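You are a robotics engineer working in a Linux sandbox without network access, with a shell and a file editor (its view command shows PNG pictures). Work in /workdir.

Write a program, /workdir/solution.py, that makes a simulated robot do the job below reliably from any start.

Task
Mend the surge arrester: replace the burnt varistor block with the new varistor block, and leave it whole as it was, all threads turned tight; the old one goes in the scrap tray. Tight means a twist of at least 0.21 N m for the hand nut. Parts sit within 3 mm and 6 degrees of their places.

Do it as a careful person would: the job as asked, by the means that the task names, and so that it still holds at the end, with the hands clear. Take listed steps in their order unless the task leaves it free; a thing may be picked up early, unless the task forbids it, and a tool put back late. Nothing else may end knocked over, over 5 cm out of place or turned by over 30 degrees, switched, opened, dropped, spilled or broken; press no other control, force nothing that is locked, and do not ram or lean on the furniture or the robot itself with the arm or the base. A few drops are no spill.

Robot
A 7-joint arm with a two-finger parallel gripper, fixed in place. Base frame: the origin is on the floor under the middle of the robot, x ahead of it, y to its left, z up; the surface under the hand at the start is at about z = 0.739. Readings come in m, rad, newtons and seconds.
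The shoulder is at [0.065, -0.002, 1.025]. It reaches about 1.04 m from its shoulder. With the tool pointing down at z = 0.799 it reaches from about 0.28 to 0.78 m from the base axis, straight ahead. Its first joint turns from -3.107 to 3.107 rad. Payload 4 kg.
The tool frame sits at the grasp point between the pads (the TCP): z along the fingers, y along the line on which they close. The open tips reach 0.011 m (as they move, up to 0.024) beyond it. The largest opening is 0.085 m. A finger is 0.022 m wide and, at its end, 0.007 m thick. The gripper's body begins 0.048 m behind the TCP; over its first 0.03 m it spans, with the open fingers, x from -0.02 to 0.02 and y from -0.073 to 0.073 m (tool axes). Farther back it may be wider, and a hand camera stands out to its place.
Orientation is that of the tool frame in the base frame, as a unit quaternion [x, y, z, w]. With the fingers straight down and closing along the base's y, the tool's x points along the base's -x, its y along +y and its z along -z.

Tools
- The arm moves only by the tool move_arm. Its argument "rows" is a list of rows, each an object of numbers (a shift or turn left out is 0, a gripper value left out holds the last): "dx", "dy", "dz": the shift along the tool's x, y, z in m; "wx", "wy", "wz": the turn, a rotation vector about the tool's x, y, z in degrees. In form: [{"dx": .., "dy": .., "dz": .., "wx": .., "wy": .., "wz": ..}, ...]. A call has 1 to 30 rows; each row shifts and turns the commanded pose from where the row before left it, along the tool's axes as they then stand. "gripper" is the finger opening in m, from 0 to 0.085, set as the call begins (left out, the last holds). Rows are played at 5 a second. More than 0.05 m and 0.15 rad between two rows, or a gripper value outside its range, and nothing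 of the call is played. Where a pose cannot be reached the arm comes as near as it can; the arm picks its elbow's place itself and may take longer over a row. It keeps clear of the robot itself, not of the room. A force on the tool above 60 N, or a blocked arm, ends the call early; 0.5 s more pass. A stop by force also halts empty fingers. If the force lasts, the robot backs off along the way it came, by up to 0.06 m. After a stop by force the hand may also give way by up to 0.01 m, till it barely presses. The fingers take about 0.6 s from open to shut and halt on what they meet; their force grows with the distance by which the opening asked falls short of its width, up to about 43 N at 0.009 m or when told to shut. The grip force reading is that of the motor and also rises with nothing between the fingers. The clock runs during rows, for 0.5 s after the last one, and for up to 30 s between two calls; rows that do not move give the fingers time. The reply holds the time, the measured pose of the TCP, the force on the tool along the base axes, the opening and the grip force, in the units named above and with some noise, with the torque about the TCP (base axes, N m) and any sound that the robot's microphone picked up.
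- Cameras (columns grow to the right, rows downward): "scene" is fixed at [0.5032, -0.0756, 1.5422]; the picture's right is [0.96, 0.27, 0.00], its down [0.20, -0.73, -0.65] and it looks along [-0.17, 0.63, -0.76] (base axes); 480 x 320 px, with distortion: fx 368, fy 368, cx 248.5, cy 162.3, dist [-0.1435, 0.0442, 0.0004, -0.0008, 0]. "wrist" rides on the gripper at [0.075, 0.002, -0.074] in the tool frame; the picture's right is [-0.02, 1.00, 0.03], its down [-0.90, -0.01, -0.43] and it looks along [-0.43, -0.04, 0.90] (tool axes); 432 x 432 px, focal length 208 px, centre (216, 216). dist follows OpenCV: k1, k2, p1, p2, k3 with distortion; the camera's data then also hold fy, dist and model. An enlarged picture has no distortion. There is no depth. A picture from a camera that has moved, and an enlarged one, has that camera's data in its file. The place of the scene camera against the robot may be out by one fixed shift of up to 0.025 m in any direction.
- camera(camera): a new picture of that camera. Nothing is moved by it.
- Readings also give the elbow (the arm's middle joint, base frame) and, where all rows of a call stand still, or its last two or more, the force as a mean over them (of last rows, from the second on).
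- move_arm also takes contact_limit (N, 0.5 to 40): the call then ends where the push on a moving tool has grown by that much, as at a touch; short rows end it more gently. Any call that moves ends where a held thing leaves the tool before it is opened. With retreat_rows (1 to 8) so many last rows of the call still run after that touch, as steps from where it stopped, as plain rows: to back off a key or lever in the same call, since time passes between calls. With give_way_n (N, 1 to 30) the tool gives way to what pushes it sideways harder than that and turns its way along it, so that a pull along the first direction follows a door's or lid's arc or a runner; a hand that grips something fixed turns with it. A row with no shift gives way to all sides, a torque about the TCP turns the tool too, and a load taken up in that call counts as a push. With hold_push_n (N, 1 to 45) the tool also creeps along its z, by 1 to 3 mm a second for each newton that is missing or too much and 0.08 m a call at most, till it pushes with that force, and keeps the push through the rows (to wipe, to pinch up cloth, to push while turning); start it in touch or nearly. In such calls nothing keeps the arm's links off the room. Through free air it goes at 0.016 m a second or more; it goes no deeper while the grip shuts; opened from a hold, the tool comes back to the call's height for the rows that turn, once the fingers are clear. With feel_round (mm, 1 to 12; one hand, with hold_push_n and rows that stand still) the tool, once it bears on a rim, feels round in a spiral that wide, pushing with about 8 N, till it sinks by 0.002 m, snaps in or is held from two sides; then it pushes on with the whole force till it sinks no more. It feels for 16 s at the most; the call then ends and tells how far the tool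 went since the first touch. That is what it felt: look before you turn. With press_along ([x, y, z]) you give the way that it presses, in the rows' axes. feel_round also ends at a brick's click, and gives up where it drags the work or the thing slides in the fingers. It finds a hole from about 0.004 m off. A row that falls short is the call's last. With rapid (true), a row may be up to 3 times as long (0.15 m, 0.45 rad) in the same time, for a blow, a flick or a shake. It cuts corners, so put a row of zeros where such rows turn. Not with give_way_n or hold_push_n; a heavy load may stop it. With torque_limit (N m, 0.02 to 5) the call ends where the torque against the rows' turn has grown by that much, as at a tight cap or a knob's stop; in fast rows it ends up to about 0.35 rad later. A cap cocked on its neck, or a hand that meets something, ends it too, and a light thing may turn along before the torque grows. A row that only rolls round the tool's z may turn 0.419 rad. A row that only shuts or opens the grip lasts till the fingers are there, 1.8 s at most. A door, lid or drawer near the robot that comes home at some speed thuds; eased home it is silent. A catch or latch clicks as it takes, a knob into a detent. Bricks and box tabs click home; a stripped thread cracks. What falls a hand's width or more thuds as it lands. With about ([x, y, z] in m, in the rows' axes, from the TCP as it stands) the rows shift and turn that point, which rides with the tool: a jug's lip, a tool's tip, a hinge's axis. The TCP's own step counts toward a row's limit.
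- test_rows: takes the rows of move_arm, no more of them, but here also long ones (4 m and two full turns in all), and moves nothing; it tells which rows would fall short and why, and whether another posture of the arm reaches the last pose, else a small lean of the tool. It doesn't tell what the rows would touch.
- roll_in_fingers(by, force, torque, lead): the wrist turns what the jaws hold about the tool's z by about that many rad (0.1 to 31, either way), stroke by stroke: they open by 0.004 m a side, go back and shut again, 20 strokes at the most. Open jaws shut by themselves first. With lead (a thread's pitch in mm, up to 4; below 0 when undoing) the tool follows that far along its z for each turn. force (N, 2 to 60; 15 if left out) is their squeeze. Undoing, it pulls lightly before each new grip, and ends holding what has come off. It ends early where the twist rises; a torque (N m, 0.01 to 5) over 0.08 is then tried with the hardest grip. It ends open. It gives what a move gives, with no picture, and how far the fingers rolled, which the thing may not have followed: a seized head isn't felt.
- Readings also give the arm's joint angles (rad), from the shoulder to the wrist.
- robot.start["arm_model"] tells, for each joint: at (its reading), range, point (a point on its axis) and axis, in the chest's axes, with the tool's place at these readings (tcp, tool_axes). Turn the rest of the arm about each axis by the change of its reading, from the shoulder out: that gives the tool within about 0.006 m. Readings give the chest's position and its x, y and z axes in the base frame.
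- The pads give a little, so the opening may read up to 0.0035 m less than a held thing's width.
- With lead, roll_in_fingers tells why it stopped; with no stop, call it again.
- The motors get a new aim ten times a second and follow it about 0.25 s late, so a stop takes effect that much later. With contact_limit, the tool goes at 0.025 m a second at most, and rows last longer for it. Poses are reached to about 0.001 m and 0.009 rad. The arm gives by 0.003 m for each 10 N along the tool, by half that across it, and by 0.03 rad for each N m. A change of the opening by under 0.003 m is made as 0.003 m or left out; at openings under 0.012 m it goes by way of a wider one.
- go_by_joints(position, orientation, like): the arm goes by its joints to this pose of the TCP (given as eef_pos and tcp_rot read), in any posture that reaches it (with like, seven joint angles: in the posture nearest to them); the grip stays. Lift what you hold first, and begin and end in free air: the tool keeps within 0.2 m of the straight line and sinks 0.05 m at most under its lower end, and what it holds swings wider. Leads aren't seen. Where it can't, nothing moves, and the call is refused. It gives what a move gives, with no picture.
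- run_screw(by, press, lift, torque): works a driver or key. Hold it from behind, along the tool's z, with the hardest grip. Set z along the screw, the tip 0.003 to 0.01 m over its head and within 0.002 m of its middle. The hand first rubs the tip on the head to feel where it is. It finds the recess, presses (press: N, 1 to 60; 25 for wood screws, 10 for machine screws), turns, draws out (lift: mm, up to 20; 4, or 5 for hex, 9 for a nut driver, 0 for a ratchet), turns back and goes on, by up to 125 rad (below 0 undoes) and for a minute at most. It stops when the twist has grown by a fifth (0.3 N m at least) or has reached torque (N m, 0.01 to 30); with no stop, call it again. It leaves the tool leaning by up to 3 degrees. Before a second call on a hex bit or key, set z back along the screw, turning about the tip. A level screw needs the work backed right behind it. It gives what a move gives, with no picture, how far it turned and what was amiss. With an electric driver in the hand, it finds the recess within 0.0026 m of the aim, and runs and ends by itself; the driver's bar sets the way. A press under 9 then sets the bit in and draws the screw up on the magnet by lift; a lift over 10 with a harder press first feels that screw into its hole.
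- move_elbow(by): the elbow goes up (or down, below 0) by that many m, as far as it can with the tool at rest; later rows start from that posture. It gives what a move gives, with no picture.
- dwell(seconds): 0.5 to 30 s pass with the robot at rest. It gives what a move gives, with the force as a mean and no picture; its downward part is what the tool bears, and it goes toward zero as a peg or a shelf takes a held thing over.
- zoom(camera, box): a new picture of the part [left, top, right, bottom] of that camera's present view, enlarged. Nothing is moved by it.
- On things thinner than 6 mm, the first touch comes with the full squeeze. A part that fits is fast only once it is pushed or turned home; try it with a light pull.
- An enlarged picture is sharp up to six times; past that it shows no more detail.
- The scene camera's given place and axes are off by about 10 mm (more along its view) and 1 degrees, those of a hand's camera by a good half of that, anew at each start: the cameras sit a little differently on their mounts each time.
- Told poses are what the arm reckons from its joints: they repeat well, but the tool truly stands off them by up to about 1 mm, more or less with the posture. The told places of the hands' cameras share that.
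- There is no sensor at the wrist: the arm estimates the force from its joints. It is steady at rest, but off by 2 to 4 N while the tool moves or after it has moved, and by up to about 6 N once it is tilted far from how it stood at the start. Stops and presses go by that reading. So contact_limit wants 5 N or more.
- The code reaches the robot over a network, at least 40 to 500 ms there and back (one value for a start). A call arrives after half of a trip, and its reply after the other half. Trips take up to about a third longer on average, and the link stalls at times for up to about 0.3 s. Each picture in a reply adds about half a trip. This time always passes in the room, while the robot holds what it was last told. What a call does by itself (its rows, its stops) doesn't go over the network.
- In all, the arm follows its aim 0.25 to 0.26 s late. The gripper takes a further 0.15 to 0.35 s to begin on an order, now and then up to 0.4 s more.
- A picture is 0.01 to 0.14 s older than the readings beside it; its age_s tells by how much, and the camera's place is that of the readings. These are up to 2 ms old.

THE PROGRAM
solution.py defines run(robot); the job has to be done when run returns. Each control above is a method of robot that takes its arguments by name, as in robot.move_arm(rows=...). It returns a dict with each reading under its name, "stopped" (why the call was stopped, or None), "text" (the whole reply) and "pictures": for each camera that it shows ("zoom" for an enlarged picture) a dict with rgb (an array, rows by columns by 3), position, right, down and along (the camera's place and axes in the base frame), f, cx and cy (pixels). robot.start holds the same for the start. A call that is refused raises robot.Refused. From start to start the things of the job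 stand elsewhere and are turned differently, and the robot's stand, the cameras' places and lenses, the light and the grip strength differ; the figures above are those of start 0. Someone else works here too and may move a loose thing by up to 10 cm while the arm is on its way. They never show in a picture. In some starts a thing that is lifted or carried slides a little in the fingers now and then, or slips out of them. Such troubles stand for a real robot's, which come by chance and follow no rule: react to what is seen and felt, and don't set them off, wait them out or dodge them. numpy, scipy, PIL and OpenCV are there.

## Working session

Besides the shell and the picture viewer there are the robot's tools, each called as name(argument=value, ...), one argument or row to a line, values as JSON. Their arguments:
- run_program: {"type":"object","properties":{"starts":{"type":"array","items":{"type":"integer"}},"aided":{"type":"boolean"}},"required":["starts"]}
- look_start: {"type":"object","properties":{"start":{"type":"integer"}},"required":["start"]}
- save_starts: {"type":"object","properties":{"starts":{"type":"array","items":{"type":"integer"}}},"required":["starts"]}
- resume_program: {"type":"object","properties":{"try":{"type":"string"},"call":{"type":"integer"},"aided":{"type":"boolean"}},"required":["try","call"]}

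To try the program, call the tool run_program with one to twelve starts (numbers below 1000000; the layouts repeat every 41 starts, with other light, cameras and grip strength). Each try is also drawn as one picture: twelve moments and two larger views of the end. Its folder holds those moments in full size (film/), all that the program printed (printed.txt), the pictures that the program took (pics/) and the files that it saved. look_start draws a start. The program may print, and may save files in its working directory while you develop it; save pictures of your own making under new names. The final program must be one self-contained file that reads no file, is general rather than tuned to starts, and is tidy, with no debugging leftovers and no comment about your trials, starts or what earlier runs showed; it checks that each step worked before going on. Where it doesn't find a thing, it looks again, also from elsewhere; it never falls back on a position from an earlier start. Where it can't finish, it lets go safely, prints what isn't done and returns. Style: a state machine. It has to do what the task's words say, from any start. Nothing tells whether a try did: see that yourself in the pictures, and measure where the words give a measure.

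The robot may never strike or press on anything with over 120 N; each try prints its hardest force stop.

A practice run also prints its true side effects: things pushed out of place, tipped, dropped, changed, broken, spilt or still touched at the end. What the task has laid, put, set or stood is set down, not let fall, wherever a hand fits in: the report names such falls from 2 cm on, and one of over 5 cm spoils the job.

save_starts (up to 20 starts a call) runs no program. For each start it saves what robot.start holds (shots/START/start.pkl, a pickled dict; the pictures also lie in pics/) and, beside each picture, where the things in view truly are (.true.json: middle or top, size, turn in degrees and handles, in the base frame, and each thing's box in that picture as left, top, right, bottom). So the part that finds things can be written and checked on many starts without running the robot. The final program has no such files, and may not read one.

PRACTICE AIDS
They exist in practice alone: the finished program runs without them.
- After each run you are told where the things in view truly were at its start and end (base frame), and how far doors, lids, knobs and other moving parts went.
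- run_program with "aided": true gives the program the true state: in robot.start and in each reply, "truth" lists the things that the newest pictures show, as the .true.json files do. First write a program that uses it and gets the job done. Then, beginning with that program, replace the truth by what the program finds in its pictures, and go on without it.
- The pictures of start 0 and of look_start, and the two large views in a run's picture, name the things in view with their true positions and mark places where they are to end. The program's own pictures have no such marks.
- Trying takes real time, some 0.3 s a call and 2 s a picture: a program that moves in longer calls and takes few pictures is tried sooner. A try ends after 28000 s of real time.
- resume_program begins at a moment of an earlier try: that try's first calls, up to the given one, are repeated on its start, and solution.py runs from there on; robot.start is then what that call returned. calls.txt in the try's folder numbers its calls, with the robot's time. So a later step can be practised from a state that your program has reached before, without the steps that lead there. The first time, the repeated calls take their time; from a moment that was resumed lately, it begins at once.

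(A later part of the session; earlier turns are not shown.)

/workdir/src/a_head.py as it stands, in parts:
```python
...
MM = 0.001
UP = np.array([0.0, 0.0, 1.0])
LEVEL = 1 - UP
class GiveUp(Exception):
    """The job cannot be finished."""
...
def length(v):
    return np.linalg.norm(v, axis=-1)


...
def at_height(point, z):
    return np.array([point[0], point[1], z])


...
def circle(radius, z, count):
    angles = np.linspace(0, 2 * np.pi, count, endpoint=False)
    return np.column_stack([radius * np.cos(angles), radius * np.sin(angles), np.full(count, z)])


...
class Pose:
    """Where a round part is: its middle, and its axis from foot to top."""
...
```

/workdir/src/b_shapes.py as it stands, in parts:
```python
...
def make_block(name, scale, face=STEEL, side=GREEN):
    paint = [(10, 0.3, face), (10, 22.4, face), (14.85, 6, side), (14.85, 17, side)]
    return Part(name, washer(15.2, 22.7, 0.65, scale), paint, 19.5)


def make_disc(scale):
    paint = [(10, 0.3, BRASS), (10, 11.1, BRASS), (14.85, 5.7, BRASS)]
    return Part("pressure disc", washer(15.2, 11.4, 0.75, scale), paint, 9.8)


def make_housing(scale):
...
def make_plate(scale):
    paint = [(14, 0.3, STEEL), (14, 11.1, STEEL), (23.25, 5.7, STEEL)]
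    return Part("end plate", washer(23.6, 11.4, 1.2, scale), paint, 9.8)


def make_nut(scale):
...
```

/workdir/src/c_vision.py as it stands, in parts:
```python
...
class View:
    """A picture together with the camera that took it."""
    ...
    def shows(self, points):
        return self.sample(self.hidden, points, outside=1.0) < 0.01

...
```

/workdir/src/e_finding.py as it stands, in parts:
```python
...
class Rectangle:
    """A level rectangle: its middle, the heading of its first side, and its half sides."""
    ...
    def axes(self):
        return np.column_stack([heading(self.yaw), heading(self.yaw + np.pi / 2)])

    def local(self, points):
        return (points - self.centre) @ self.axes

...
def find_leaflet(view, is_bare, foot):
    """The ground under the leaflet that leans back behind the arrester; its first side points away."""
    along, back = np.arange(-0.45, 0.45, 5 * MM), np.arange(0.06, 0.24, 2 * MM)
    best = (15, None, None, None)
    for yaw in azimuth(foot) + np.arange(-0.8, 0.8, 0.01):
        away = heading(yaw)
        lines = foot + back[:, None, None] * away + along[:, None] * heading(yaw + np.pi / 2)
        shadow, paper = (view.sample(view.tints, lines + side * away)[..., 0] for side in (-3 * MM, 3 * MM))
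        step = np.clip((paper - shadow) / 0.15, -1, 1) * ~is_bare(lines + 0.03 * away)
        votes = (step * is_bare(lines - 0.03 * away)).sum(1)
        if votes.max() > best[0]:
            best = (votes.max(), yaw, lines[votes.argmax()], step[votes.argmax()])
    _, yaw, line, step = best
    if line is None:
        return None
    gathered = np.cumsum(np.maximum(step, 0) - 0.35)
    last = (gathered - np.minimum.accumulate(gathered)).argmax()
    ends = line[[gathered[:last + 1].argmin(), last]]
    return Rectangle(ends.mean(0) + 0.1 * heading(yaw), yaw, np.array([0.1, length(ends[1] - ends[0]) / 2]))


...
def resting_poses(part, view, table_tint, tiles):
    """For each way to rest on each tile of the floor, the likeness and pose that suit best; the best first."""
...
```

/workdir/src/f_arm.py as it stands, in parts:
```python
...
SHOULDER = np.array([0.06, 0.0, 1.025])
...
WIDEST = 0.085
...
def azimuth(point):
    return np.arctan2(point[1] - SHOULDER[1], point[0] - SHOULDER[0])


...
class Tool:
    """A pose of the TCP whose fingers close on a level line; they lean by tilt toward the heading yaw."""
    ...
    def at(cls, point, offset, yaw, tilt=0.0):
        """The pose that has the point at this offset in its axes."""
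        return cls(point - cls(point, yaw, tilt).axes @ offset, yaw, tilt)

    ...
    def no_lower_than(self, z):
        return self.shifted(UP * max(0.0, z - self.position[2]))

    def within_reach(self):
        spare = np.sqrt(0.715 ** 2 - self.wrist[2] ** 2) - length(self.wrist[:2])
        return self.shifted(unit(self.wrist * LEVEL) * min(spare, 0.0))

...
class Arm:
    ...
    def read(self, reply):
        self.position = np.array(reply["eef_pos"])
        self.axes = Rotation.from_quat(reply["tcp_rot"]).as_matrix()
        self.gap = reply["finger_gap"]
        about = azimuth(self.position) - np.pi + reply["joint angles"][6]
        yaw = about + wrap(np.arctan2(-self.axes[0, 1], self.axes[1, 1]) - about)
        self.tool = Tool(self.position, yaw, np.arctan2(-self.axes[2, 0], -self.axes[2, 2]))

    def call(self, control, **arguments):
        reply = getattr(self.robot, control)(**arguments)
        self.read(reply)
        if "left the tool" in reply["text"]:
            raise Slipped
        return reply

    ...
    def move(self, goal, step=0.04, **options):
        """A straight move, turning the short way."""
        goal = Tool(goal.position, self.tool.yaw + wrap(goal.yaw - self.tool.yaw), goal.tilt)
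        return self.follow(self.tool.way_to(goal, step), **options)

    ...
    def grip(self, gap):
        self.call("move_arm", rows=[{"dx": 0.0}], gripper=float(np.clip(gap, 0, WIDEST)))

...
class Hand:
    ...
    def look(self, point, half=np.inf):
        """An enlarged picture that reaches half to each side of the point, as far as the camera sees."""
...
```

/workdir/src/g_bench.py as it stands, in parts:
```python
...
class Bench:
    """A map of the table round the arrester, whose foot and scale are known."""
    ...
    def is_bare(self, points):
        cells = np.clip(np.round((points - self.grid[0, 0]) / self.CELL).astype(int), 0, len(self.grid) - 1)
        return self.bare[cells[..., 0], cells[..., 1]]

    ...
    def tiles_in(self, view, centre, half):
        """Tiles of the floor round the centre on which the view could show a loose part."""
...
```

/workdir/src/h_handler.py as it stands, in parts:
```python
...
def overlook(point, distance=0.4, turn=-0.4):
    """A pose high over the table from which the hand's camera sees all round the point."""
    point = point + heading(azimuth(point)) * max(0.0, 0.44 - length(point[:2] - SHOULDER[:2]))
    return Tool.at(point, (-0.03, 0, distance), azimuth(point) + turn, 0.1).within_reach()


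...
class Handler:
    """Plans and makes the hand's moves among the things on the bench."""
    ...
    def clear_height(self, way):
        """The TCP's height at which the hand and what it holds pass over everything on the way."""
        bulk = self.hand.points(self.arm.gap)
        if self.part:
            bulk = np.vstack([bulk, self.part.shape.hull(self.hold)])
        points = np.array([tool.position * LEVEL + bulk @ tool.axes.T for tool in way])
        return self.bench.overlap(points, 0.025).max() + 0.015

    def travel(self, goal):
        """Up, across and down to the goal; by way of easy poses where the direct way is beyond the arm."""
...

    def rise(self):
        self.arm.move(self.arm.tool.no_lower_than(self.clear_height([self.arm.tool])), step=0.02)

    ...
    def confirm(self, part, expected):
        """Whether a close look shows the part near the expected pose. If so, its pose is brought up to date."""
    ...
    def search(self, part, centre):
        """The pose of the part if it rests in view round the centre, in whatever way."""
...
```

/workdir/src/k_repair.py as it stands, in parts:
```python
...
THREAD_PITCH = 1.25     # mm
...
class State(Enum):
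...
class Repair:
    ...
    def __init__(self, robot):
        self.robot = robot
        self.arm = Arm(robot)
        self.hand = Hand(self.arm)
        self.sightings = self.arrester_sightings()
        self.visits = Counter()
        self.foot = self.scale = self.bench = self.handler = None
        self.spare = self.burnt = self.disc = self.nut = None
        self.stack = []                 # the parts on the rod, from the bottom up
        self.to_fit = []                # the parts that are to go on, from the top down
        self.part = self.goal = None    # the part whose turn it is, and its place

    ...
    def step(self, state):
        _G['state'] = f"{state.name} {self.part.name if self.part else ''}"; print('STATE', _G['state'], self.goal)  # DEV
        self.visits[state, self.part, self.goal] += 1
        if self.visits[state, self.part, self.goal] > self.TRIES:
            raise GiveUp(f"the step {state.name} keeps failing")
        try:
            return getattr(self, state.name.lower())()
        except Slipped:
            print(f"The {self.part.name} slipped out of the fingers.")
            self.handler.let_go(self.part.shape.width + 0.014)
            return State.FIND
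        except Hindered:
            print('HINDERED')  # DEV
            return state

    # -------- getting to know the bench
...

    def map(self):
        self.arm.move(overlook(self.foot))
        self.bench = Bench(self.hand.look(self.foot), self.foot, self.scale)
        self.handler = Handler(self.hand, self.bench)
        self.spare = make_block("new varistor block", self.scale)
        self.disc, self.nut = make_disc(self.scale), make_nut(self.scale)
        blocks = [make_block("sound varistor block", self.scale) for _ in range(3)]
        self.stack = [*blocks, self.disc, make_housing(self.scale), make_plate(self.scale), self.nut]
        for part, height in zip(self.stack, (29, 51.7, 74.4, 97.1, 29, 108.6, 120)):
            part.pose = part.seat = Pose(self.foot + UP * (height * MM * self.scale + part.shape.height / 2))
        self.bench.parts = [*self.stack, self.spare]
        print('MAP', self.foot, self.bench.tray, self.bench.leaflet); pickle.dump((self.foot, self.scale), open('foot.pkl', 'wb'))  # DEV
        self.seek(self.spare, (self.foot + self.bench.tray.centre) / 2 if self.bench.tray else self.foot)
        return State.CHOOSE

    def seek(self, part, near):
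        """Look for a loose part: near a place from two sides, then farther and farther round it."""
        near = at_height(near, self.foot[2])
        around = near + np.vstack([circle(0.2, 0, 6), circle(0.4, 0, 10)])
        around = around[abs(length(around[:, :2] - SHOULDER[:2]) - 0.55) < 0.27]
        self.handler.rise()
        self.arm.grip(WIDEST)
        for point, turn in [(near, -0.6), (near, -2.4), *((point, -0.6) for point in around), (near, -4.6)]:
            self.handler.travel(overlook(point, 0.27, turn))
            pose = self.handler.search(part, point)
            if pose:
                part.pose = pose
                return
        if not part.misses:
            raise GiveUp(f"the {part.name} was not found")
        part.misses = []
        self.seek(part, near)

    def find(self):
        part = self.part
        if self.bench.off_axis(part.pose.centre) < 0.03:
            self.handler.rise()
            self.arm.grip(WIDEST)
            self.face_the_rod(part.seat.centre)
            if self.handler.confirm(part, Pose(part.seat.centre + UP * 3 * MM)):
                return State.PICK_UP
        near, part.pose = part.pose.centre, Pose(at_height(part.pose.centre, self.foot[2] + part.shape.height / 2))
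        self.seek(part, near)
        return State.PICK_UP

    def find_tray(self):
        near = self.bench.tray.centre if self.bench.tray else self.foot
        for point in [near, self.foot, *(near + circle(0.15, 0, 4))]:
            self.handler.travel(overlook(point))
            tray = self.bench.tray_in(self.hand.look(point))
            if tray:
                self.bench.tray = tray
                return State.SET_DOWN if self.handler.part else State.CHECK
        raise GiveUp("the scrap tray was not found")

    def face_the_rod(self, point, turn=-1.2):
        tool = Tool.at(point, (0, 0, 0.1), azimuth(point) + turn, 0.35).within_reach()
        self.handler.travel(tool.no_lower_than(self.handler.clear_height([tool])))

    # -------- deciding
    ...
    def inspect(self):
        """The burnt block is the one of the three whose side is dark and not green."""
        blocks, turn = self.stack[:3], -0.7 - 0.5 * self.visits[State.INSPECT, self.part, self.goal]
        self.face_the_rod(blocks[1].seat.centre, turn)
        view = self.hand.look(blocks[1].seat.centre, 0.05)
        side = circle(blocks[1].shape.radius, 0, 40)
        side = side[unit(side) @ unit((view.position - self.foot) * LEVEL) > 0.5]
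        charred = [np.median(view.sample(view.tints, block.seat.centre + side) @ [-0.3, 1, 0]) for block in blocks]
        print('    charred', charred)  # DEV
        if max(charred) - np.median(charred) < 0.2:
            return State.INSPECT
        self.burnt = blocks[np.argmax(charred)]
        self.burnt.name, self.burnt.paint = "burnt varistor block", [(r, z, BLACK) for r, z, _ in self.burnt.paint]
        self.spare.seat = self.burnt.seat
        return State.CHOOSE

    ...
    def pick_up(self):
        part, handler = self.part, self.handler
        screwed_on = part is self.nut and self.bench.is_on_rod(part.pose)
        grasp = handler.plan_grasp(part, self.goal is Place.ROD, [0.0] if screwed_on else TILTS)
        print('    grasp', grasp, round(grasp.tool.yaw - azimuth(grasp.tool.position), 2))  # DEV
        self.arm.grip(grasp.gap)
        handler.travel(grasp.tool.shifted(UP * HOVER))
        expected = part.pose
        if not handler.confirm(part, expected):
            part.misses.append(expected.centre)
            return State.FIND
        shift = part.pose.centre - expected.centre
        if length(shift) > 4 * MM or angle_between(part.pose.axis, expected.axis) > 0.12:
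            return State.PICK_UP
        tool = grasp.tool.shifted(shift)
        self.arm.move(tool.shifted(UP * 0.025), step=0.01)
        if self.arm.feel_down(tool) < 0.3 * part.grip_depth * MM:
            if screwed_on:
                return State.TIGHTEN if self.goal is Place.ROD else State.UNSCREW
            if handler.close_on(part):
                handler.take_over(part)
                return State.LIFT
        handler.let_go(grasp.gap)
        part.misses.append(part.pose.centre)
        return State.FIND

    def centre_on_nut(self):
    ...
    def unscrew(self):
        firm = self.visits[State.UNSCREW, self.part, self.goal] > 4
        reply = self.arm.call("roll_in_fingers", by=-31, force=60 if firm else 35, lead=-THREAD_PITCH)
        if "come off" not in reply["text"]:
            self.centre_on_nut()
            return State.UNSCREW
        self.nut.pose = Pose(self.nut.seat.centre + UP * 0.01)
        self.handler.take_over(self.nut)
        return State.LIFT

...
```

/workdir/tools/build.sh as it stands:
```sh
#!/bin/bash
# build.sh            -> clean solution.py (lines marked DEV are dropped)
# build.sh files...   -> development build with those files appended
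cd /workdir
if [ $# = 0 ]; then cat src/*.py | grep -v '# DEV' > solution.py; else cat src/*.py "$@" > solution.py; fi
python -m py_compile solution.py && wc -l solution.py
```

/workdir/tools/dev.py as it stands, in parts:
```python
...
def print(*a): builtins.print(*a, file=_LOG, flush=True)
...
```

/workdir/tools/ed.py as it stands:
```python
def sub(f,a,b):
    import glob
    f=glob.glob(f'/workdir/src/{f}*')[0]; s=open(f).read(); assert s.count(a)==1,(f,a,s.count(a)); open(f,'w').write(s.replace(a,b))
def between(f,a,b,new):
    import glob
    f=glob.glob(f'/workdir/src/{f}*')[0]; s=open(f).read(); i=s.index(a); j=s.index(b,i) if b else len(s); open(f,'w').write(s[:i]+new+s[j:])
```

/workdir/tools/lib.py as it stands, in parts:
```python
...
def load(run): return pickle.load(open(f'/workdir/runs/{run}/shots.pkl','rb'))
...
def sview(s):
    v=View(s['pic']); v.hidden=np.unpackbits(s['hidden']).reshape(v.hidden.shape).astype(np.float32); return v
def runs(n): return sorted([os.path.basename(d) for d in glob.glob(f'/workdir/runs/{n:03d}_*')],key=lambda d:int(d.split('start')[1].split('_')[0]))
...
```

View /workdir/v/a.png

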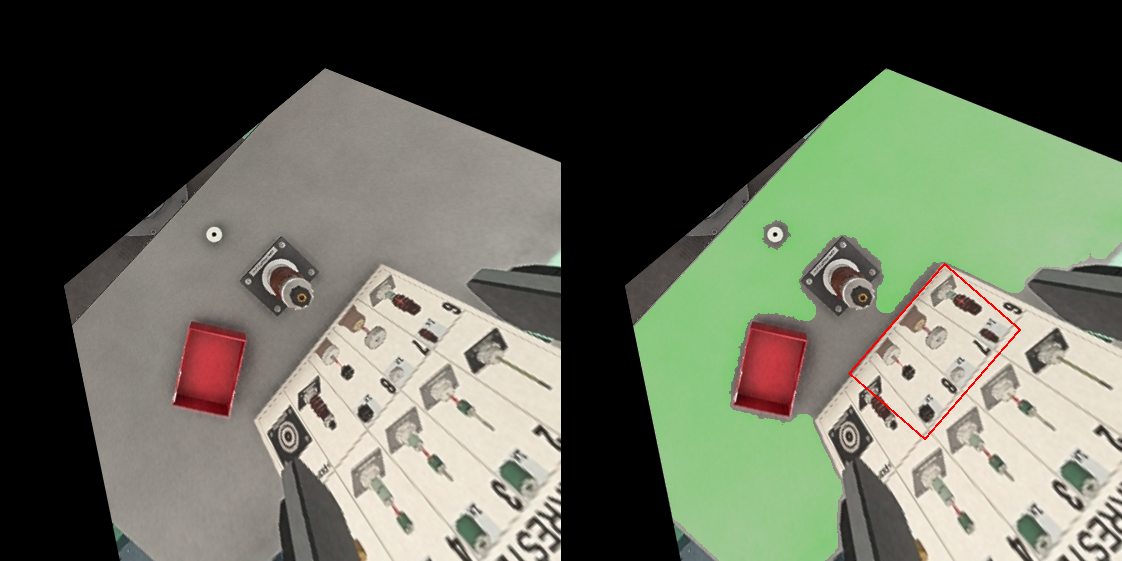

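```bash
cd /workdir && cat > tools/t21.py <<'P'
exec(open('/workdir/tools/lib.py').read())
import re
O=[]
for n in range(6,15):
  for k in runs(n):
    try: foot,S=pickle.load(open(f'/workdir/runs/{k}/foot.pkl','rb')); sh=load(k)
    except Exception as e: continue
    i=[j for j,s in enumerate(sh) if s['tag'].startswith('MAP')]
    if not i: continue
    T={}
    for s in sh[:i[-1]+1][::-1]:
        for t in s['truth'] or []: T[t['name']]=t
    for s in sh:
        for t in s['truth'] or []:
            if 'leaflet' in t['name']: T.setdefault(t['name'],t)
    O.append((k,foot,S,sh[i[0]],T))
pickle.dump(O,open('/workdir/v/over.pkl','wb')); print(len(O)); print([t for o in O for n,t in o[4].items() if 'leaf' in n][:3]); print(sum('leaflet' in o[4] for o in O))
P
python tools/t21.py; for f in runs/01[1-4]*/log.txt; do awk '/^STATE/{s=$2" "$3} /examine/{print s, $0}' $f; done | python -c "
import sys,re
for l in sys.stdin:
    a=re.findall(r'\[([^\]]*)\]',l); s=[float(x) for x in a[0].split()]; u=[float(x) for x in a[1].split()]
    print(' '.join(l.split()[:2])[:9],max(s),u[s.index(max(s))],end='; ')
"
```

```text
34
[{'name': 'leaflet', 'centre': [0.416, 0.741, 0.882], 'size': [0.452, 0.207, 0.285], 'yaw': -36.0, 'tilt': 0, 'foot_top_z': [0.739, 1.025]}, {'name': 'leaflet', 'centre': [0.539, 0.772, 0.869], 'size': [0.441, 0.202, 0.278], 'yaw': -44.0, 'tilt': 0, 'foot_top_z': [0.73, 1.008]}, {'name': 'leaflet', 'centre': [0.457, 0.719, 0.877], 'size': [0.446, 0.205, 0.282], 'yaw': -37.0, 'tilt': 0, 'foot_top_z': [0.736, 1.018]}]
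34Traceback (most recent call last):
  File "<string>", line 4, in <module>
    a=re.findall(r'\[([^\]]*)\]',l); s=[float(x) for x in a[0].split()]; u=[float(x) for x in a[1].split()]
                                                                            ~~~~~^^^
ValueError: could not convert string to float: '0.4066,'
```

```bash
cd /workdir && for f in runs/01[2-4]*/log.txt; do awk '/^STATE/{s=$2" "$3} /examine/{print s, $0}' $f; done | python -c "
import sys,re
for l in sys.stdin:
  try:
    a=re.findall(r'\[([^\]]*)\]',l); s=[float(x) for x in a[0].split()]; u=[float(x) for x in a[1].split()]
    print(' '.join(l.split()[:2])[:9],max(s),u[s.index(max(s))],end='; ')
  except: pass
"; cat > tools/t22.py <<'P'
exec(open('/workdir/tools/lib.py').read())
import json
def pview(run,name):
    j=json.load(open(f'/workdir/runs/{run}/pics/{name}.json')); j['rgb']=cv2.imread(f'/workdir/runs/{run}/pics/{name}.png')[:,:,::-1]; return View(j)
O=[(k,f,S,sview(s),T) for k,f,S,s,T in pickle.load(open('/workdir/v/over.pkl','rb'))]
O.append(('133',np.array([0.272,0.523,0.7495]),1.0,pview('015_start133','030_zoom'),{'leaflet':dict(centre=[0.465, 0.672, 0.878],yaw=-40,size=[.41,.19,.26]),'varistor block':dict(centre=[0.187, 0.394, 0.761])}))
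if __name__=='__main__':
  for k,foot,S,v,T in O:
    b=Bench(v,foot,S); t=T['leaflet']; R=Rectangle(np.array(t['centre']),np.radians(t['yaw']+90),np.array(t['size'][1::-1])/2); L=b.leaflet
    if L is None: print(k,None); continue
    ends=R.local(L.centre+np.array([[-1,-1],[-1,1]])*L.half@L.axes.T)
    print(k,round(S,2),'w/S',round(t['size'][0]/S,3),'front',(ends[:,0]+R.half[0])*1000,'ends',(abs(ends[:,1])-R.half[1])*1000,'foot',R.local(foot)+[R.half[0],0])
P
echo; python tools/t22.py
```

```text
MAP None 0.59 0.48; MAP None 0.71 0.66; FIND pres 0.07 0.74; FIND pres 0.58 0.69; MAP None 0.76 0.58; MAP None 0.53 0.59; FIND hand 0.55 0.52; FIND new 0.56 0.64; MAP None 0.03 0.62; MAP None 0.0 0.17; MAP None 0.0 0.34; MAP None 0.03 0.58; MAP None 0.06 0.42; MAP None 0.0 0.22; MAP None 0.0 0.14; MAP None 0.0 0.28; MAP None 0.63 0.63; FIND hand 0.39 0.52; MAP None 0.0 0.31; MAP None 0.0 0.14; MAP None 0.0 0.39; MAP None 0.0 0.19; MAP None 0.0 0.26; MAP None 0.0 0.26; MAP None 0.0 0.17; MAP None 0.7 0.67; FIND end 0.85 0.73; FIND new 0.0 0.23; FIND new 0.0 0.19; FIND new 0.0 0.22; FIND new 0.0 0.22; FIND new 0.0 0.19; FIND new 0.0 0.21; FIND new 0.0 0.09; FIND new 0.0 0.27; MAP None 0.57 0.56; FIND hand 0.53 0.5; FIND new 0.54 0.73; FIND porc 0.51 0.45; FIND end 0.78 0.67; FIND hand 0.46 0.5; MAP None 0.76 0.61; FIND new 0.74 0.66; FIND pres 0.66 0.67; FIND end 0.73 0.66; MAP None 0.97 0.69; FIND porc 0.65 0.68; FIND pres 0.81 0.69; FIND end 0.86 0.71; FIND hand 0.54 0.61; MAP None 0.67 0.58; FIND pres 0.61 0.64; FIND end 0.79 0.76; FIND hand 0.76 0.72; MAP None 0.0 0.22; MAP None 0.0 0.32; MAP None 0.67 0.66; FIND hand 0.49 0.58; FIND end 0.69 0.6; FIND burn 0.63 0.61; FIND new 0.66 0.62; MAP None 0.0 0.14; MAP None 0.0 0.31; MAP None 0.0 0.11; MAP None 0.0 0.14; MAP None 0.0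 0.22; MAP None 0.0 0.38; MAP None 0.0 0.35; MAP None 0.06 0.47; MAP None 0.0 0.16; MAP None 0.06 0.47; MAP None 0.0 0.28; MAP None 0.74 0.64; FIND new 0.81 0.59; FIND soun 0.68 0.61; FIND porc 0.64 0.67; FIND end 0.0 0.32; FIND end 0.0 0.18; FIND end 0.0 0.27; FIND end 0.71 0.67; FIND end 0.0 0.3; FIND end 0.59 0.56; FIND end 0.52 0.42; FIND end 0.0 0.22; FIND end 0.0 0.22; FIND end 0.49 0.59; FIND end 0.0 0.33; FIND end 0.0 0.23; FIND end 0.0 0.22; FIND end 0.63 0.68; FIND end 0.0 0.32; FIND end 0.0 0.17; FIND end 0.0 0.21; FIND end 0.67 0.65; FIND end 0.0 0.25; FIND end 0.0 0.32; FIND end 0.67 0.58; FIND end 0.0 0.22; FIND end 0.61 0.54; FIND end 0.5 0.43; 
010_start0 1.0 w/S 0.453 front [4.09 0.2 ] ends [6.29 1.69] foot [-0.12 -0.05]
010_start3 0.96 w/S 0.457 front [ 4.36 -0.87] ends [ 9.27 -0.3 ] foot [-0.16  0.02]
010_start7 1.08 w/S 0.413 front [9.13 2.16] ends [12.26  1.69] foot [-0.14 -0.03]
010_start9 0.98 w/S 0.44 front [5.23 3.61] ends [7.09 1.91] foot [-0.14 -0.06]
011_start0 1.0 w/S 0.453 front [4.18 0.26] ends [11.31  1.68] foot [-0.12 -0.05]
011_start1 1.03 w/S 0.377 front [2.09 3.85] ends [6.36 0.64] foot [-0.1  -0.05]
011_start3 0.97 w/S 0.456 front [3.9  3.21] ends [5.92 3.08] foot [-0.16  0.02]
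011_start7 1.08 w/S 0.412 front [11.11 -0.36] ends [10.7  -1.84] foot [-0.14 -0.03]
011_start9 0.98 w/S 0.441 front [ 4.8  -1.13] ends [5.79 3.17] foot [-0.14 -0.06]
011_start14 0.99 w/S 0.439 front [3.8  1.44] ends [10.65 -4.66] foot [-0.15  0.07]
012_start2 1.01 w/S 0.385 front [11.11  5.35] ends [10.39 -9.44] foot [-0.17  0.06]
012_start3 0.97 w/S 0.456 front [3.82 3.07] ends [5.83 3.17] foot [-0.16  0.02]
012_start4 1.03 w/S 0.377 front [3.67 4.19] ends [10.56  0.44] foot [-0.17  0.12]
012_start5 1.1 w/S 0.382 front [2.12 3.36] ends [2.69 5.31] foot [-0.1  -0.13]
012_start6 1.06 w/S 0.421 front [1.28 2.52] ends [4.93 5.07] foot [-0.14 -0.04]
012_start8 1.08 w/S 0.411 front [3.16 2.99] ends [8.88 2.12] foot [-0.13 -0.02]
012_start9 0.98 w/S 0.441 front [5.3  3.66] ends [7.03 1.96] foot [-0.14 -0.06]
012_start10 1.0 w/S 0.408 front [6.53 1.81] ends [13.74 -0.77] foot [-0.14  0.05]
012_start11 1.05 w/S 0.39 front [ 5.43 11.01] ends [7.97 6.99] foot [-0.16 -0.06]
012_start12 0.98 w/S 0.44 front [3.77 4.07] ends [ 4.54 -6.54] foot [-0.12 -0.1 ]
012_start13 1.09 w/S 0.414 front [8.75 3.28] ends [11.93  2.04] foot [-0.14  0.08]
012_start14 0.99 w/S 0.439 front [2.77 4.84] ends [ 7.22 -1.22] foot [-0.15  0.07]
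013_start2 1.02 w/S 0.382 front [8.41 6.54] ends [12.33 -1.33] foot [-0.17  0.06]
013_start7 1.09 w/S 0.41 front [9.11 2.17] ends [12.3   1.65] foot [-0.14 -0.03]
013_start11 1.0 w/S 0.411 front [2.94 4.27] ends [6.29 3.71] foot [-0.16 -0.06]
013_start13 1.1 w/S 0.411 front [8.73 3.25] ends [11.91  2.06] foot [-0.14  0.08]
014_start15 1.02 w/S 0.434 front [7.19 3.13] ends [11.83  3.15] foot [-0.16 -0.04]
014_start16 1.08 w/S 0.381 front [4.44 3.53] ends [10.43 -3.43] foot [-0.16 -0.04]
014_start17 1.04 w/S 0.388 front [9.43 1.69] ends [16.94 -2.01] foot [-0.13  0.01]
014_start18 1.0 w/S 0.434 front [0.86 3.5 ] ends [7.58 3.41] foot [-0.12  0.02]
014_start19 1.09 w/S 0.376 front [7.12 1.63] ends [ 17.96 -47.  ] foot [-0.09  0.18]
014_start41 1.0 w/S 0.451 front [4.  0.3] ends [6.59 1.4 ] foot [-0.12 -0.05]
014_start45 1.04 w/S 0.375 front [2.19 6.84] ends [ 7.67 -1.7 ] foot [-0.17  0.12]
014_start51 1.0 w/S 0.405 front [6.4 5.1] ends [ 8.81 -0.82] foot [-0.14  0.05]
133 1.0 w/S 0.41 front [-11.43  -6.5 ] ends [-124.81    4.77] foot [-0.14  0.05]
```

```bash
cd /workdir && python - <<'P'
import sys; sys.path.insert(0,'tools')
from ed import *
sub('e',"""    best = (15, None, None, None)
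""","""    best = (40, None, None, None)
""")
sub('e',"""        votes = (step * is_bare(lines - 0.03 * away)).sum(1)
""","""        votes = (step * (0.5 + 0.5 * is_bare(lines - 0.03 * away))).sum(1)
""")
sub('e',"""    gathered = np.cumsum(np.maximum(step, 0) - 0.35)
""","""    gathered = np.cumsum(np.where(view.shows(line), np.maximum(step, 0), 0.36) - 0.35)
""")
P
python tools/t22.py | cut -d' ' -f1,5- | sed 's/foot.*//' | paste - - ; cat > tools/t23.py <<'P'
__name__='x'; exec(open('/workdir/tools/t22.py').read())
import time
for k,foot,S,v,T in O:
    b=Bench(v,foot,S); t=time.process_time(); p=make_block('n',S)
    r=resting_poses(p,v,b.tint,b.tiles_in(v,foot,0.42)); tr=np.array(T['varistor block']['centre'])
    bad=[s for s,q in r if length((q.centre-tr)*LEVEL)>0.03]
    print(k,round(r[0][0],2),round(length((r[0][1].centre-tr)*LEVEL)*1000),round(bad[0],2),round(time.process_time()-t,1),end=' | ')
P
python tools/t23.py
```

```text
010_start0 front [4.09 0.2 ] ends [6.29 1.69] 	010_start3 front [ 4.36 -0.87] ends [ 9.27 -0.3 ] 
010_start7 front [9.13 2.16] ends [12.26  1.69] 	010_start9 front [5.23 3.61] ends [7.09 1.91] 
011_start0 front [4.18 0.26] ends [11.31  1.68] 	011_start1 front [2.09 3.85] ends [6.36 0.64] 
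011_start3 front [3.9  3.21] ends [5.92 3.08] 	011_start7 front [7.03 4.63] ends [8.72 5.27] 
011_start9 front [ 4.8  -1.13] ends [5.79 3.17] 	011_start14 front [4.23 1.44] ends [90.65 -4.66] 
012_start2 front [11.11  5.35] ends [10.39 -9.44] 	012_start3 front [3.82 3.07] ends [5.83 3.17] 
012_start4 front [3.67 4.19] ends [10.56  0.44] 	012_start5 front [2.12 3.36] ends [2.69 5.31] 
012_start6 front [1.28 2.52] ends [4.93 5.07] 	012_start8 front [3.16 2.99] ends [8.88 2.12] 
012_start9 front [5.3  3.66] ends [7.03 1.96] 	012_start10 front [6.53 1.81] ends [13.74 -0.77] 
012_start11 front [ 8.92 10.26] ends [11.31  3.69] 	012_start12 front [3.77 4.07] ends [ 4.54 -6.54] 
012_start13 front [8.75 3.28] ends [11.93  2.04] 	012_start14 front [2.44 4.84] ends [77.22 -1.22] 
013_start2 front [8.41 6.54] ends [12.33 -1.33] 	013_start7 front [9.11 2.17] ends [12.3   1.65] 
013_start11 front [2.94 4.27] ends [6.29 3.71] 	013_start13 front [8.73 3.25] ends [11.91  2.06] 
014_start15 front [7.19 3.13] ends [11.83  3.15] 	014_start16 front [4.44 3.53] ends [10.43 -3.43] 
014_start17 front [9.43 1.69] ends [16.94 -2.01] 	014_start18 front [0.86 3.5 ] ends [7.58 3.41] 
014_start19 front [5.15 7.49] ends [14.95 -3.96] 	014_start41 front [4.  0.3] ends [6.59 1.4 ] 
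014_start45 front [2.19 6.84] ends [ 7.67 -1.7 ] 	014_start51 front [6.4 5.1] ends [ 8.81 -0.82] 
133 front [-1.83 -7.23] ends [1.11 3.85] 	
010_start0 0.57 2 0.17 12.6 | 010_start3 0.27 1 0.23 12.2 | 010_start7 0.55 2 0.15 10.5 | 010_start9 0.6 1 0.22 11.8 | 011_start0 0.61 2 0.15 11.3 | 011_start1 0.67 1 0.15 10.3 | 011_start3 0.28 1 0.17 10.7 | 011_start7 0.51 1 0.18 10.1 | 011_start9 0.6 1 0.22 11.3 | 011_start14 0.6 1 0.2 11.7 | 012_start2 0.6 3 0.2 12.5 | 012_start3 0.27 1 0.2 10.4 | 012_start4 0.59 2 0.21 13.4 | 012_start5 0.54 2 0.17 12.3 | 012_start6 0.59 1 0.21 12.9 | 012_start8 0.57 2 0.19 12.0 | 012_start9 0.63 1 0.2 11.1 | 012_start10 0.67 1 0.25 10.0 | 012_start11 0.6 1 0.14 10.4 | 012_start12 0.66 1 0.16 11.5 | 012_start13 0.52 1 0.2 10.4 | 012_start14 0.56 1 0.18 11.4 | 013_start2 0.63 1 0.19 11.9 | 013_start7 0.56 1 0.17 10.0 | 013_start11 0.69 1 0.15 10.0 | 013_start13 0.53 1 0.2 12.0 | 014_start15 0.45 0 0.26 11.3 | 014_start16 0.61 0 0.14 10.8 | 014_start17 0.5 1 0.17 11.1 | 014_start18 0.41 0 0.26 12.7 | 014_start19 0.6 1 0.18 10.4 | 014_start41 0.52 1 0.27 11.1 | 014_start45 0.59 1 0.15 12.1 | 014_start51 0.68 2 0.17 10.9 | 133 0.55 8 0.17 10.1 | 
```

```bash
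cd /workdir && python - <<'P'
import sys; sys.path.insert(0,'tools')
from ed import *
sub('h',"""    def rise(self):
""","""    def hover(self, goal):
        self.travel(goal.no_lower_than(self.clear_height([goal])))

    def rise(self):
""")
between('k',"    def map(self):","    def find(self):",'''    def map(self):
        """Chart the table from above, again from another side if the tray or the leaflet is not made out."""
        self.arm.move(overlook(self.foot, turn=0.1 - 0.5 * self.attempt))
        view = self.hand.look(self.foot)
        bench = self.bench = Bench(view, self.foot, self.scale)
        if not (bench.tray and bench.leaflet) and self.attempt < 3:
            return State.MAP
        self.handler = Handler(self.hand, bench)
        self.spare = make_block("new varistor block", self.scale)
        self.disc, self.nut = make_disc(self.scale), make_nut(self.scale)
        blocks = [make_block("sound varistor block", self.scale) for _ in range(3)]
        self.stack = [*blocks, self.disc, make_housing(self.scale), make_plate(self.scale), self.nut]
        for part, height in zip(self.stack, (29, 51.7, 74.4, 97.1, 29, 108.6, 120)):
            part.pose = part.seat = Pose(self.foot + UP * (height * MM * self.scale + part.shape.height / 2))
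        bench.parts = [*self.stack, self.spare]
        print('MAP', self.foot, self.bench.tray, self.bench.leaflet); pickle.dump((self.foot, self.scale), open('foot.pkl', 'wb'))  # DEV
        tiles = bench.tiles_in(view, self.foot, 0.42)
        likely = resting_poses(self.spare, view, bench.tint, tiles[~bench.is_bare(tiles)])
        self.seek(self.spare, likely[0][1].centre if likely else self.foot)
        return State.CHOOSE

    def seek(self, part, near):
        """Look for a loose part near a place, then farther and farther round it, till two views agree on it."""
        handler, near = self.handler, at_height(near, self.foot[2])
        around = near + np.vstack([circle(0.2, 0, 6), circle(0.4, 0, 10)])
        around = around[abs(length(around[:, :2] - SHOULDER[:2]) - 0.55) < 0.27]
        handler.rise()
        self.arm.grip(WIDEST)
        for side in (-0.6, -2.4):
            for point, turn in [(near, side), (near, side - 2.0), *((point, side) for point in around)]:
                handler.hover(overlook(point, 0.27, turn))
                pose = handler.search(part, point)
                if pose:
                    handler.hover(overlook(pose.centre, 0.2, -1.5))
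                    if handler.confirm(part, pose):
                        return
                    part.misses.append(pose.centre)
            part.misses = []
        raise GiveUp(f"the {part.name} was not found")

''')
sub('k',"""            self.handler.travel(overlook(point))
""","""            self.handler.hover(overlook(point))
""")
sub('k',"""        tool = Tool.at(point, (0, 0, 0.1), azimuth(point) + turn, 0.35).within_reach()
        self.handler.travel(tool.no_lower_than(self.handler.clear_height([tool])))
""","""        self.handler.hover(Tool.at(point, (0, 0, 0.1), azimuth(point) + turn, 0.35).within_reach())
""")
sub('k',"""        if self.visits[state, self.part, self.goal] > self.TRIES:
""","""        self.attempt = self.visits[state, self.part, self.goal]
        if self.attempt > self.TRIES:
""")
sub('k',"        self.visits = Counter()\n","        self.visits, self.attempt = Counter(), 0\n")
sub('k',"-0.7 - 0.5 * self.visits[State.INSPECT, self.part, self.goal]","-0.7 - 0.5 * self.attempt")
sub('k',"""        firm = self.visits[State.UNSCREW, self.part, self.goal] > 4
        reply = self.arm.call("roll_in_fingers", by=-31, force=60 if firm else 35, lead=-THREAD_PITCH)
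""","""        reply = self.arm.call("roll_in_fingers", by=-31, force=60 if self.attempt > 4 else 35, lead=-THREAD_PITCH)
""")
sub('k',"""            print('HINDERED')  # DEV
            return state
""","""            print('HINDERED')  # DEV
            return self.missed() if state is State.PICK_UP else state
""")
sub('k',"""            part.misses.append(expected.centre)
            return State.FIND
""","""            return self.missed()
""")
sub('k',"""        part.misses.append(part.pose.centre)
        return State.FIND
""","""        return self.missed()

    def missed(self):
        self.part.misses.append(self.part.pose.centre)
        return State.FIND
""")
P
tools/build.sh tools/dev.py
```

```text
1493 solution.py
```

run_program(
  starts=[133,124,126,128,130,132,134,135,137,139,141,142],
  aided=true,
)

```text
start 133: the program ran to its end; ended at 743 s after 245 calls; force stops 0; side effects: none; picture: runs/016_start133/film.png
truly, at the start (base frame, m): varistor block middle [0.187, 0.394, 0.761], turned 117.0 degrees; porcelain housing middle [0.272, 0.523, 0.818], turned -43.0 degrees; end plate middle [0.272, 0.523, 0.864], turned -43.0 degrees; hand nut middle [0.272, 0.523, 0.878], turned -43.0 degrees; scrap tray top [0.448, 0.383, 0.753], turned -13.0 degrees; scrap tray middle [0.448, 0.383, 0.765], turned -13.0 degrees; leaflet middle [0.465, 0.672, 0.878], turned -40.0 degrees
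truly, at the end (base frame, m): porcelain housing middle [0.271, 0.523, 0.818], turned -43.0 degrees; end plate middle [0.273, 0.524, 0.864], turned -43.0 degrees; hand nut middle [0.272, 0.523, 0.878], turned -141.0 degrees; burnt varistor block middle [0.449, 0.383, 0.765], turned -134.0 degrees; scrap tray top [0.448, 0.383, 0.753], turned -13.0 degrees; scrap tray middle [0.448, 0.383, 0.765], turned -13.0 degrees; leaflet middle [0.465, 0.672, 0.878], turned -40.0 degrees

start 124: the program ran to its end; ended at 821 s after 237 calls; force stops 0; side effects: none; picture: runs/016_start124/film.png
truly, at the start (base frame, m): varistor block middle [0.349, 0.461, 0.75], turned -31.0 degrees; porcelain housing middle [0.286, 0.566, 0.809], turned -39.0 degrees; end plate middle [0.286, 0.566, 0.856], turned -39.0 degrees; hand nut middle [0.286, 0.566, 0.873], turned 115.0 degrees; scrap tray top [0.468, 0.341, 0.742], turned 170.0 degrees; scrap tray middle [0.468, 0.341, 0.753], turned 170.0 degrees
truly, at the end (base frame, m): porcelain housing middle [0.286, 0.567, 0.809], turned -40.0 degrees; end plate middle [0.286, 0.566, 0.856], turned -39.0 degrees; hand nut middle [0.286, 0.566, 0.871], turned 25.0 degrees; burnt varistor block middle [0.471, 0.341, 0.754], turned -67.0 degrees; scrap tray top [0.468, 0.341, 0.742], turned 170.0 degrees; scrap tray middle [0.468, 0.341, 0.754], turned 170.0 degrees

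start 126: the program ran to its end; ended at 877 s after 237 calls; force stops 0; side effects: none; picture: runs/016_start126/film.png
truly, at the start (base frame, m): varistor block middle [0.415, 0.647, 0.741], turned -39.0 degrees; porcelain housing middle [0.347, 0.6, 0.796], turned -41.0 degrees; end plate middle [0.347, 0.6, 0.841], turned -41.0 degrees; hand nut middle [0.347, 0.6, 0.855], turned -41.0 degrees; scrap tray top [0.513, 0.398, 0.734], turned -54.0 degrees
truly, at the end (base frame, m): porcelain housing middle [0.346, 0.6, 0.796], turned -33.0 degrees; end plate middle [0.347, 0.6, 0.841], turned -41.0 degrees; hand nut middle [0.347, 0.6, 0.855], turned -91.0 degrees; burnt varistor block middle [0.516, 0.399, 0.745], turned -64.0 degrees; scrap tray top [0.513, 0.398, 0.734], turned -54.0 degrees; scrap tray middle [0.513, 0.398, 0.745], turned -54.0 degrees

start 128: the program ran to its end; ended at 830 s after 241 calls; force stops 0; side effects: none; picture: runs/016_start128/film.png
truly, at the start (base frame, m): varistor block middle [0.632, -0.043, 0.762], turned -121.0 degrees; porcelain housing middle [0.63, 0.142, 0.825], turned -85.0 degrees; end plate middle [0.63, 0.142, 0.876], turned -85.0 degrees; hand nut middle [0.63, 0.142, 0.892], turned -85.0 degrees; scrap tray top [0.636, -0.187, 0.753], turned 11.0 degrees
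truly, at the end (base frame, m): porcelain housing middle [0.63, 0.143, 0.825], turned -86.0 degrees; end plate middle [0.631, 0.143, 0.876], turned -86.0 degrees; hand nut middle [0.63, 0.142, 0.892], turned -124.0 degrees; burnt varistor block middle [0.639, -0.189, 0.766], turned -118.0 degrees; scrap tray top [0.636, -0.187, 0.753], turned 11.0 degrees; scrap tray middle [0.636, -0.187, 0.764], turned 11.0 degrees

start 130: the program ran to its end; ended at 932 s after 282 calls; force stops 0; side effects: none; picture: runs/016_start130/film.png
truly, at the start (base frame, m): varistor block middle [0.492, 0.307, 0.749], turned 0.0 degrees; porcelain housing middle [0.336, 0.505, 0.81], turned -40.0 degrees; end plate middle [0.336, 0.505, 0.86], turned -40.0 degrees; hand nut middle [0.336, 0.505, 0.876], turned -40.0 degrees; scrap tray top [0.316, 0.363, 0.74], turned -31.0 degrees; scrap tray middle [0.316, 0.363, 0.752], turned -31.0 degrees
truly, at the end (base frame, m): porcelain housing middle [0.336, 0.505, 0.81], turned -40.0 degrees; end plate middle [0.336, 0.505, 0.86], turned -40.0 degrees; hand nut middle [0.336, 0.504, 0.876], turned -95.0 degrees; burnt varistor block middle [0.318, 0.365, 0.753], turned -166.0 degrees; scrap tray top [0.316, 0.363, 0.74], turned -31.0 degrees; scrap tray middle [0.316, 0.363, 0.752], turned -31.0 degrees

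start 132: the program ran to its end; ended at 810 s after 233 calls; force stops 0; side effects: none; picture: runs/016_start132/film.png
truly, at the start (base frame, m): varistor block middle [0.316, 0.496, 0.749], turned 144.0 degrees; porcelain housing middle [0.316, 0.639, 0.805], turned -42.0 degrees; end plate middle [0.316, 0.639, 0.85], turned -42.0 degrees; hand nut middle [0.316, 0.639, 0.865], turned 174.0 degrees; scrap tray top [0.397, 0.371, 0.742], turned 144.0 degrees; scrap tray middle [0.397, 0.371, 0.752], turned 144.0 degrees
truly, at the end (base frame, m): porcelain housing middle [0.317, 0.638, 0.805], turned -156.0 degrees; end plate middle [0.316, 0.639, 0.85], turned -32.0 degrees; hand nut middle [0.316, 0.639, 0.864], turned 68.0 degrees; burnt varistor block middle [0.398, 0.372, 0.753], turned -138.0 degrees; scrap tray top [0.397, 0.371, 0.742], turned 144.0 degrees; scrap tray middle [0.397, 0.371, 0.752], turned 144.0 degrees

start 134: the program ran to its end; ended at 786 s after 233 calls; force stops 0; side effects: none; picture: runs/016_start134/film.png
truly, at the start (base frame, m): varistor block middle [0.352, 0.248, 0.748], turned 34.0 degrees; porcelain housing middle [0.441, 0.354, 0.805], turned -55.0 degrees; end plate middle [0.441, 0.354, 0.85], turned -55.0 degrees; hand nut middle [0.441, 0.354, 0.865], turned 133.0 degrees; scrap tray top [0.572, 0.238, 0.741], turned -103.0 degrees; scrap tray middle [0.572, 0.238, 0.752], turned -103.0 degrees
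truly, at the end (base frame, m): porcelain housing middle [0.44, 0.355, 0.805], turned -56.0 degrees; end plate middle [0.442, 0.354, 0.85], turned -55.0 degrees; hand nut middle [0.441, 0.354, 0.864], turned -105.0 degrees; burnt varistor block middle [0.575, 0.239, 0.752], turned -133.0 degrees; scrap tray top [0.572, 0.238, 0.741], turned -103.0 degrees; scrap tray middle [0.572, 0.238, 0.752], turned -103.0 degrees
truly, parts that move: proving unit power switch turns from -18 (shut) to 18 (open) degrees: -18 at the start, -18 to -18 on the way, -18 at the end

start 135: the program ran to its end; ended at 671 s after 204 calls; force stops 0; side effects: none; picture: runs/016_start135/film.png
truly, at the start (base frame, m): varistor block middle [0.607, -0.074, 0.744], turned -168.0 degrees; porcelain housing middle [0.664, 0.002, 0.8], turned -90.0 degrees; end plate middle [0.664, 0.002, 0.846], turned -90.0 degrees; hand nut middle [0.664, 0.002, 0.86], turned 42.0 degrees; scrap tray top [0.698, -0.261, 0.737], turned -87.0 degrees
truly, at the end (base frame, m): porcelain housing middle [0.663, 0.003, 0.8], turned -93.0 degrees; end plate middle [0.664, 0.002, 0.846], turned -89.0 degrees; hand nut middle [0.664, 0.002, 0.86], turned -63.0 degrees; burnt varistor block middle [0.683, -0.254, 0.748], turned 157.0 degrees; scrap tray top [0.698, -0.261, 0.737], turned -87.0 degrees; scrap tray middle [0.698, -0.261, 0.748], turned -87.0 degrees

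start 137: the program ran to its end; ended at 868 s after 239 calls; force stops 0; side effects: none; picture: runs/016_start137/film.png
truly, at the start (base frame, m): varistor block middle [0.639, 0.457, 0.747], turned 115.0 degrees; porcelain housing middle [0.571, 0.399, 0.803], turned -58.0 degrees; end plate middle [0.571, 0.399, 0.849], turned -58.0 degrees; hand nut middle [0.571, 0.399, 0.863], turned -58.0 degrees; scrap tray top [0.559, 0.203, 0.739], turned 101.0 degrees
truly, at the end (base frame, m): porcelain housing middle [0.57, 0.4, 0.803], turned -58.0 degrees; end plate middle [0.571, 0.4, 0.848], turned -58.0 degrees; hand nut middle [0.571, 0.399, 0.863], turned -151.0 degrees; burnt varistor block middle [0.561, 0.2, 0.751], turned -73.0 degrees; scrap tray top [0.559, 0.202, 0.739], turned 101.0 degrees; scrap tray middle [0.559, 0.202, 0.75], turned 101.0 degrees

start 139: the program ran to its end; ended at 800 s after 237 calls; force stops 0; side effects: none; picture: runs/016_start139/film.png
truly, at the start (base frame, m): varistor block middle [0.512, 0.184, 0.747], turned -160.0 degrees; porcelain housing middle [0.488, 0.48, 0.808], turned -56.0 degrees; end plate middle [0.488, 0.48, 0.858], turned -56.0 degrees; hand nut middle [0.488, 0.48, 0.874], turned 42.0 degrees; scrap tray top [0.612, 0.37, 0.739], turned -42.0 degrees; scrap tray middle [0.612, 0.37, 0.751], turned -42.0 degrees
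truly, at the end (base frame, m): porcelain housing middle [0.488, 0.48, 0.808], turned -56.0 degrees; end plate middle [0.488, 0.481, 0.858], turned -56.0 degrees; hand nut middle [0.488, 0.48, 0.873], turned -35.0 degrees; burnt varistor block middle [0.619, 0.373, 0.751], turned -41.0 degrees; scrap tray top [0.612, 0.37, 0.739], turned -42.0 degrees; scrap tray middle [0.612, 0.37, 0.751], turned -42.0 degrees; leaflet middle [0.683, 0.641, 0.865], turned -59.0 degrees

start 141: the program ran to its end; ended at 138 s after 86 calls; force stops 0; side effects: none; picture: runs/016_start141/film.png
truly, at the start (base frame, m): varistor block middle [0.139, 0.501, 0.745], turned 67.0 degrees; porcelain housing middle [0.018, 0.609, 0.802], turned -6.0 degrees; end plate middle [0.018, 0.609, 0.847], turned -6.0 degrees; hand nut middle [0.018, 0.609, 0.864], turned 88.0 degrees; scrap tray top [0.346, 0.585, 0.737], turned 18.0 degrees
truly, at the end (base frame, m): varistor block middle [0.139, 0.501, 0.745], turned 67.0 degrees; porcelain housing middle [0.018, 0.609, 0.802], turned -6.0 degrees; end plate middle [0.018, 0.609, 0.847], turned -6.0 degrees; hand nut middle [0.018, 0.609, 0.864], turned 88.0 degrees; scrap tray top [0.346, 0.585, 0.737], turned 18.0 degrees; leaflet middle [0.074, 0.82, 0.87], turned -9.0 degrees

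start 142: the program ran to its end; ended at 774 s after 271 calls; force stops 0; side effects: none; picture: runs/016_start142/film.png
truly, at the start (base frame, m): varistor block middle [0.276, 0.338, 0.76], turned -126.0 degrees; porcelain housing middle [0.317, 0.513, 0.822], turned -42.0 degrees; end plate middle [0.317, 0.513, 0.872], turned -42.0 degrees; hand nut middle [0.317, 0.513, 0.889], turned -104.0 degrees; scrap tray top [0.446, 0.302, 0.752], turned -171.0 degrees
truly, at the end (base frame, m): porcelain housing middle [0.316, 0.514, 0.822], turned -43.0 degrees; end plate middle [0.317, 0.513, 0.872], turned -41.0 degrees; hand nut middle [0.317, 0.513, 0.887], turned -112.0 degrees; burnt varistor block middle [0.451, 0.301, 0.765], turned -98.0 degrees; scrap tray top [0.446, 0.302, 0.752], turned -171.0 degrees; scrap tray middle [0.446, 0.302, 0.764], turned -171.0 degrees
```

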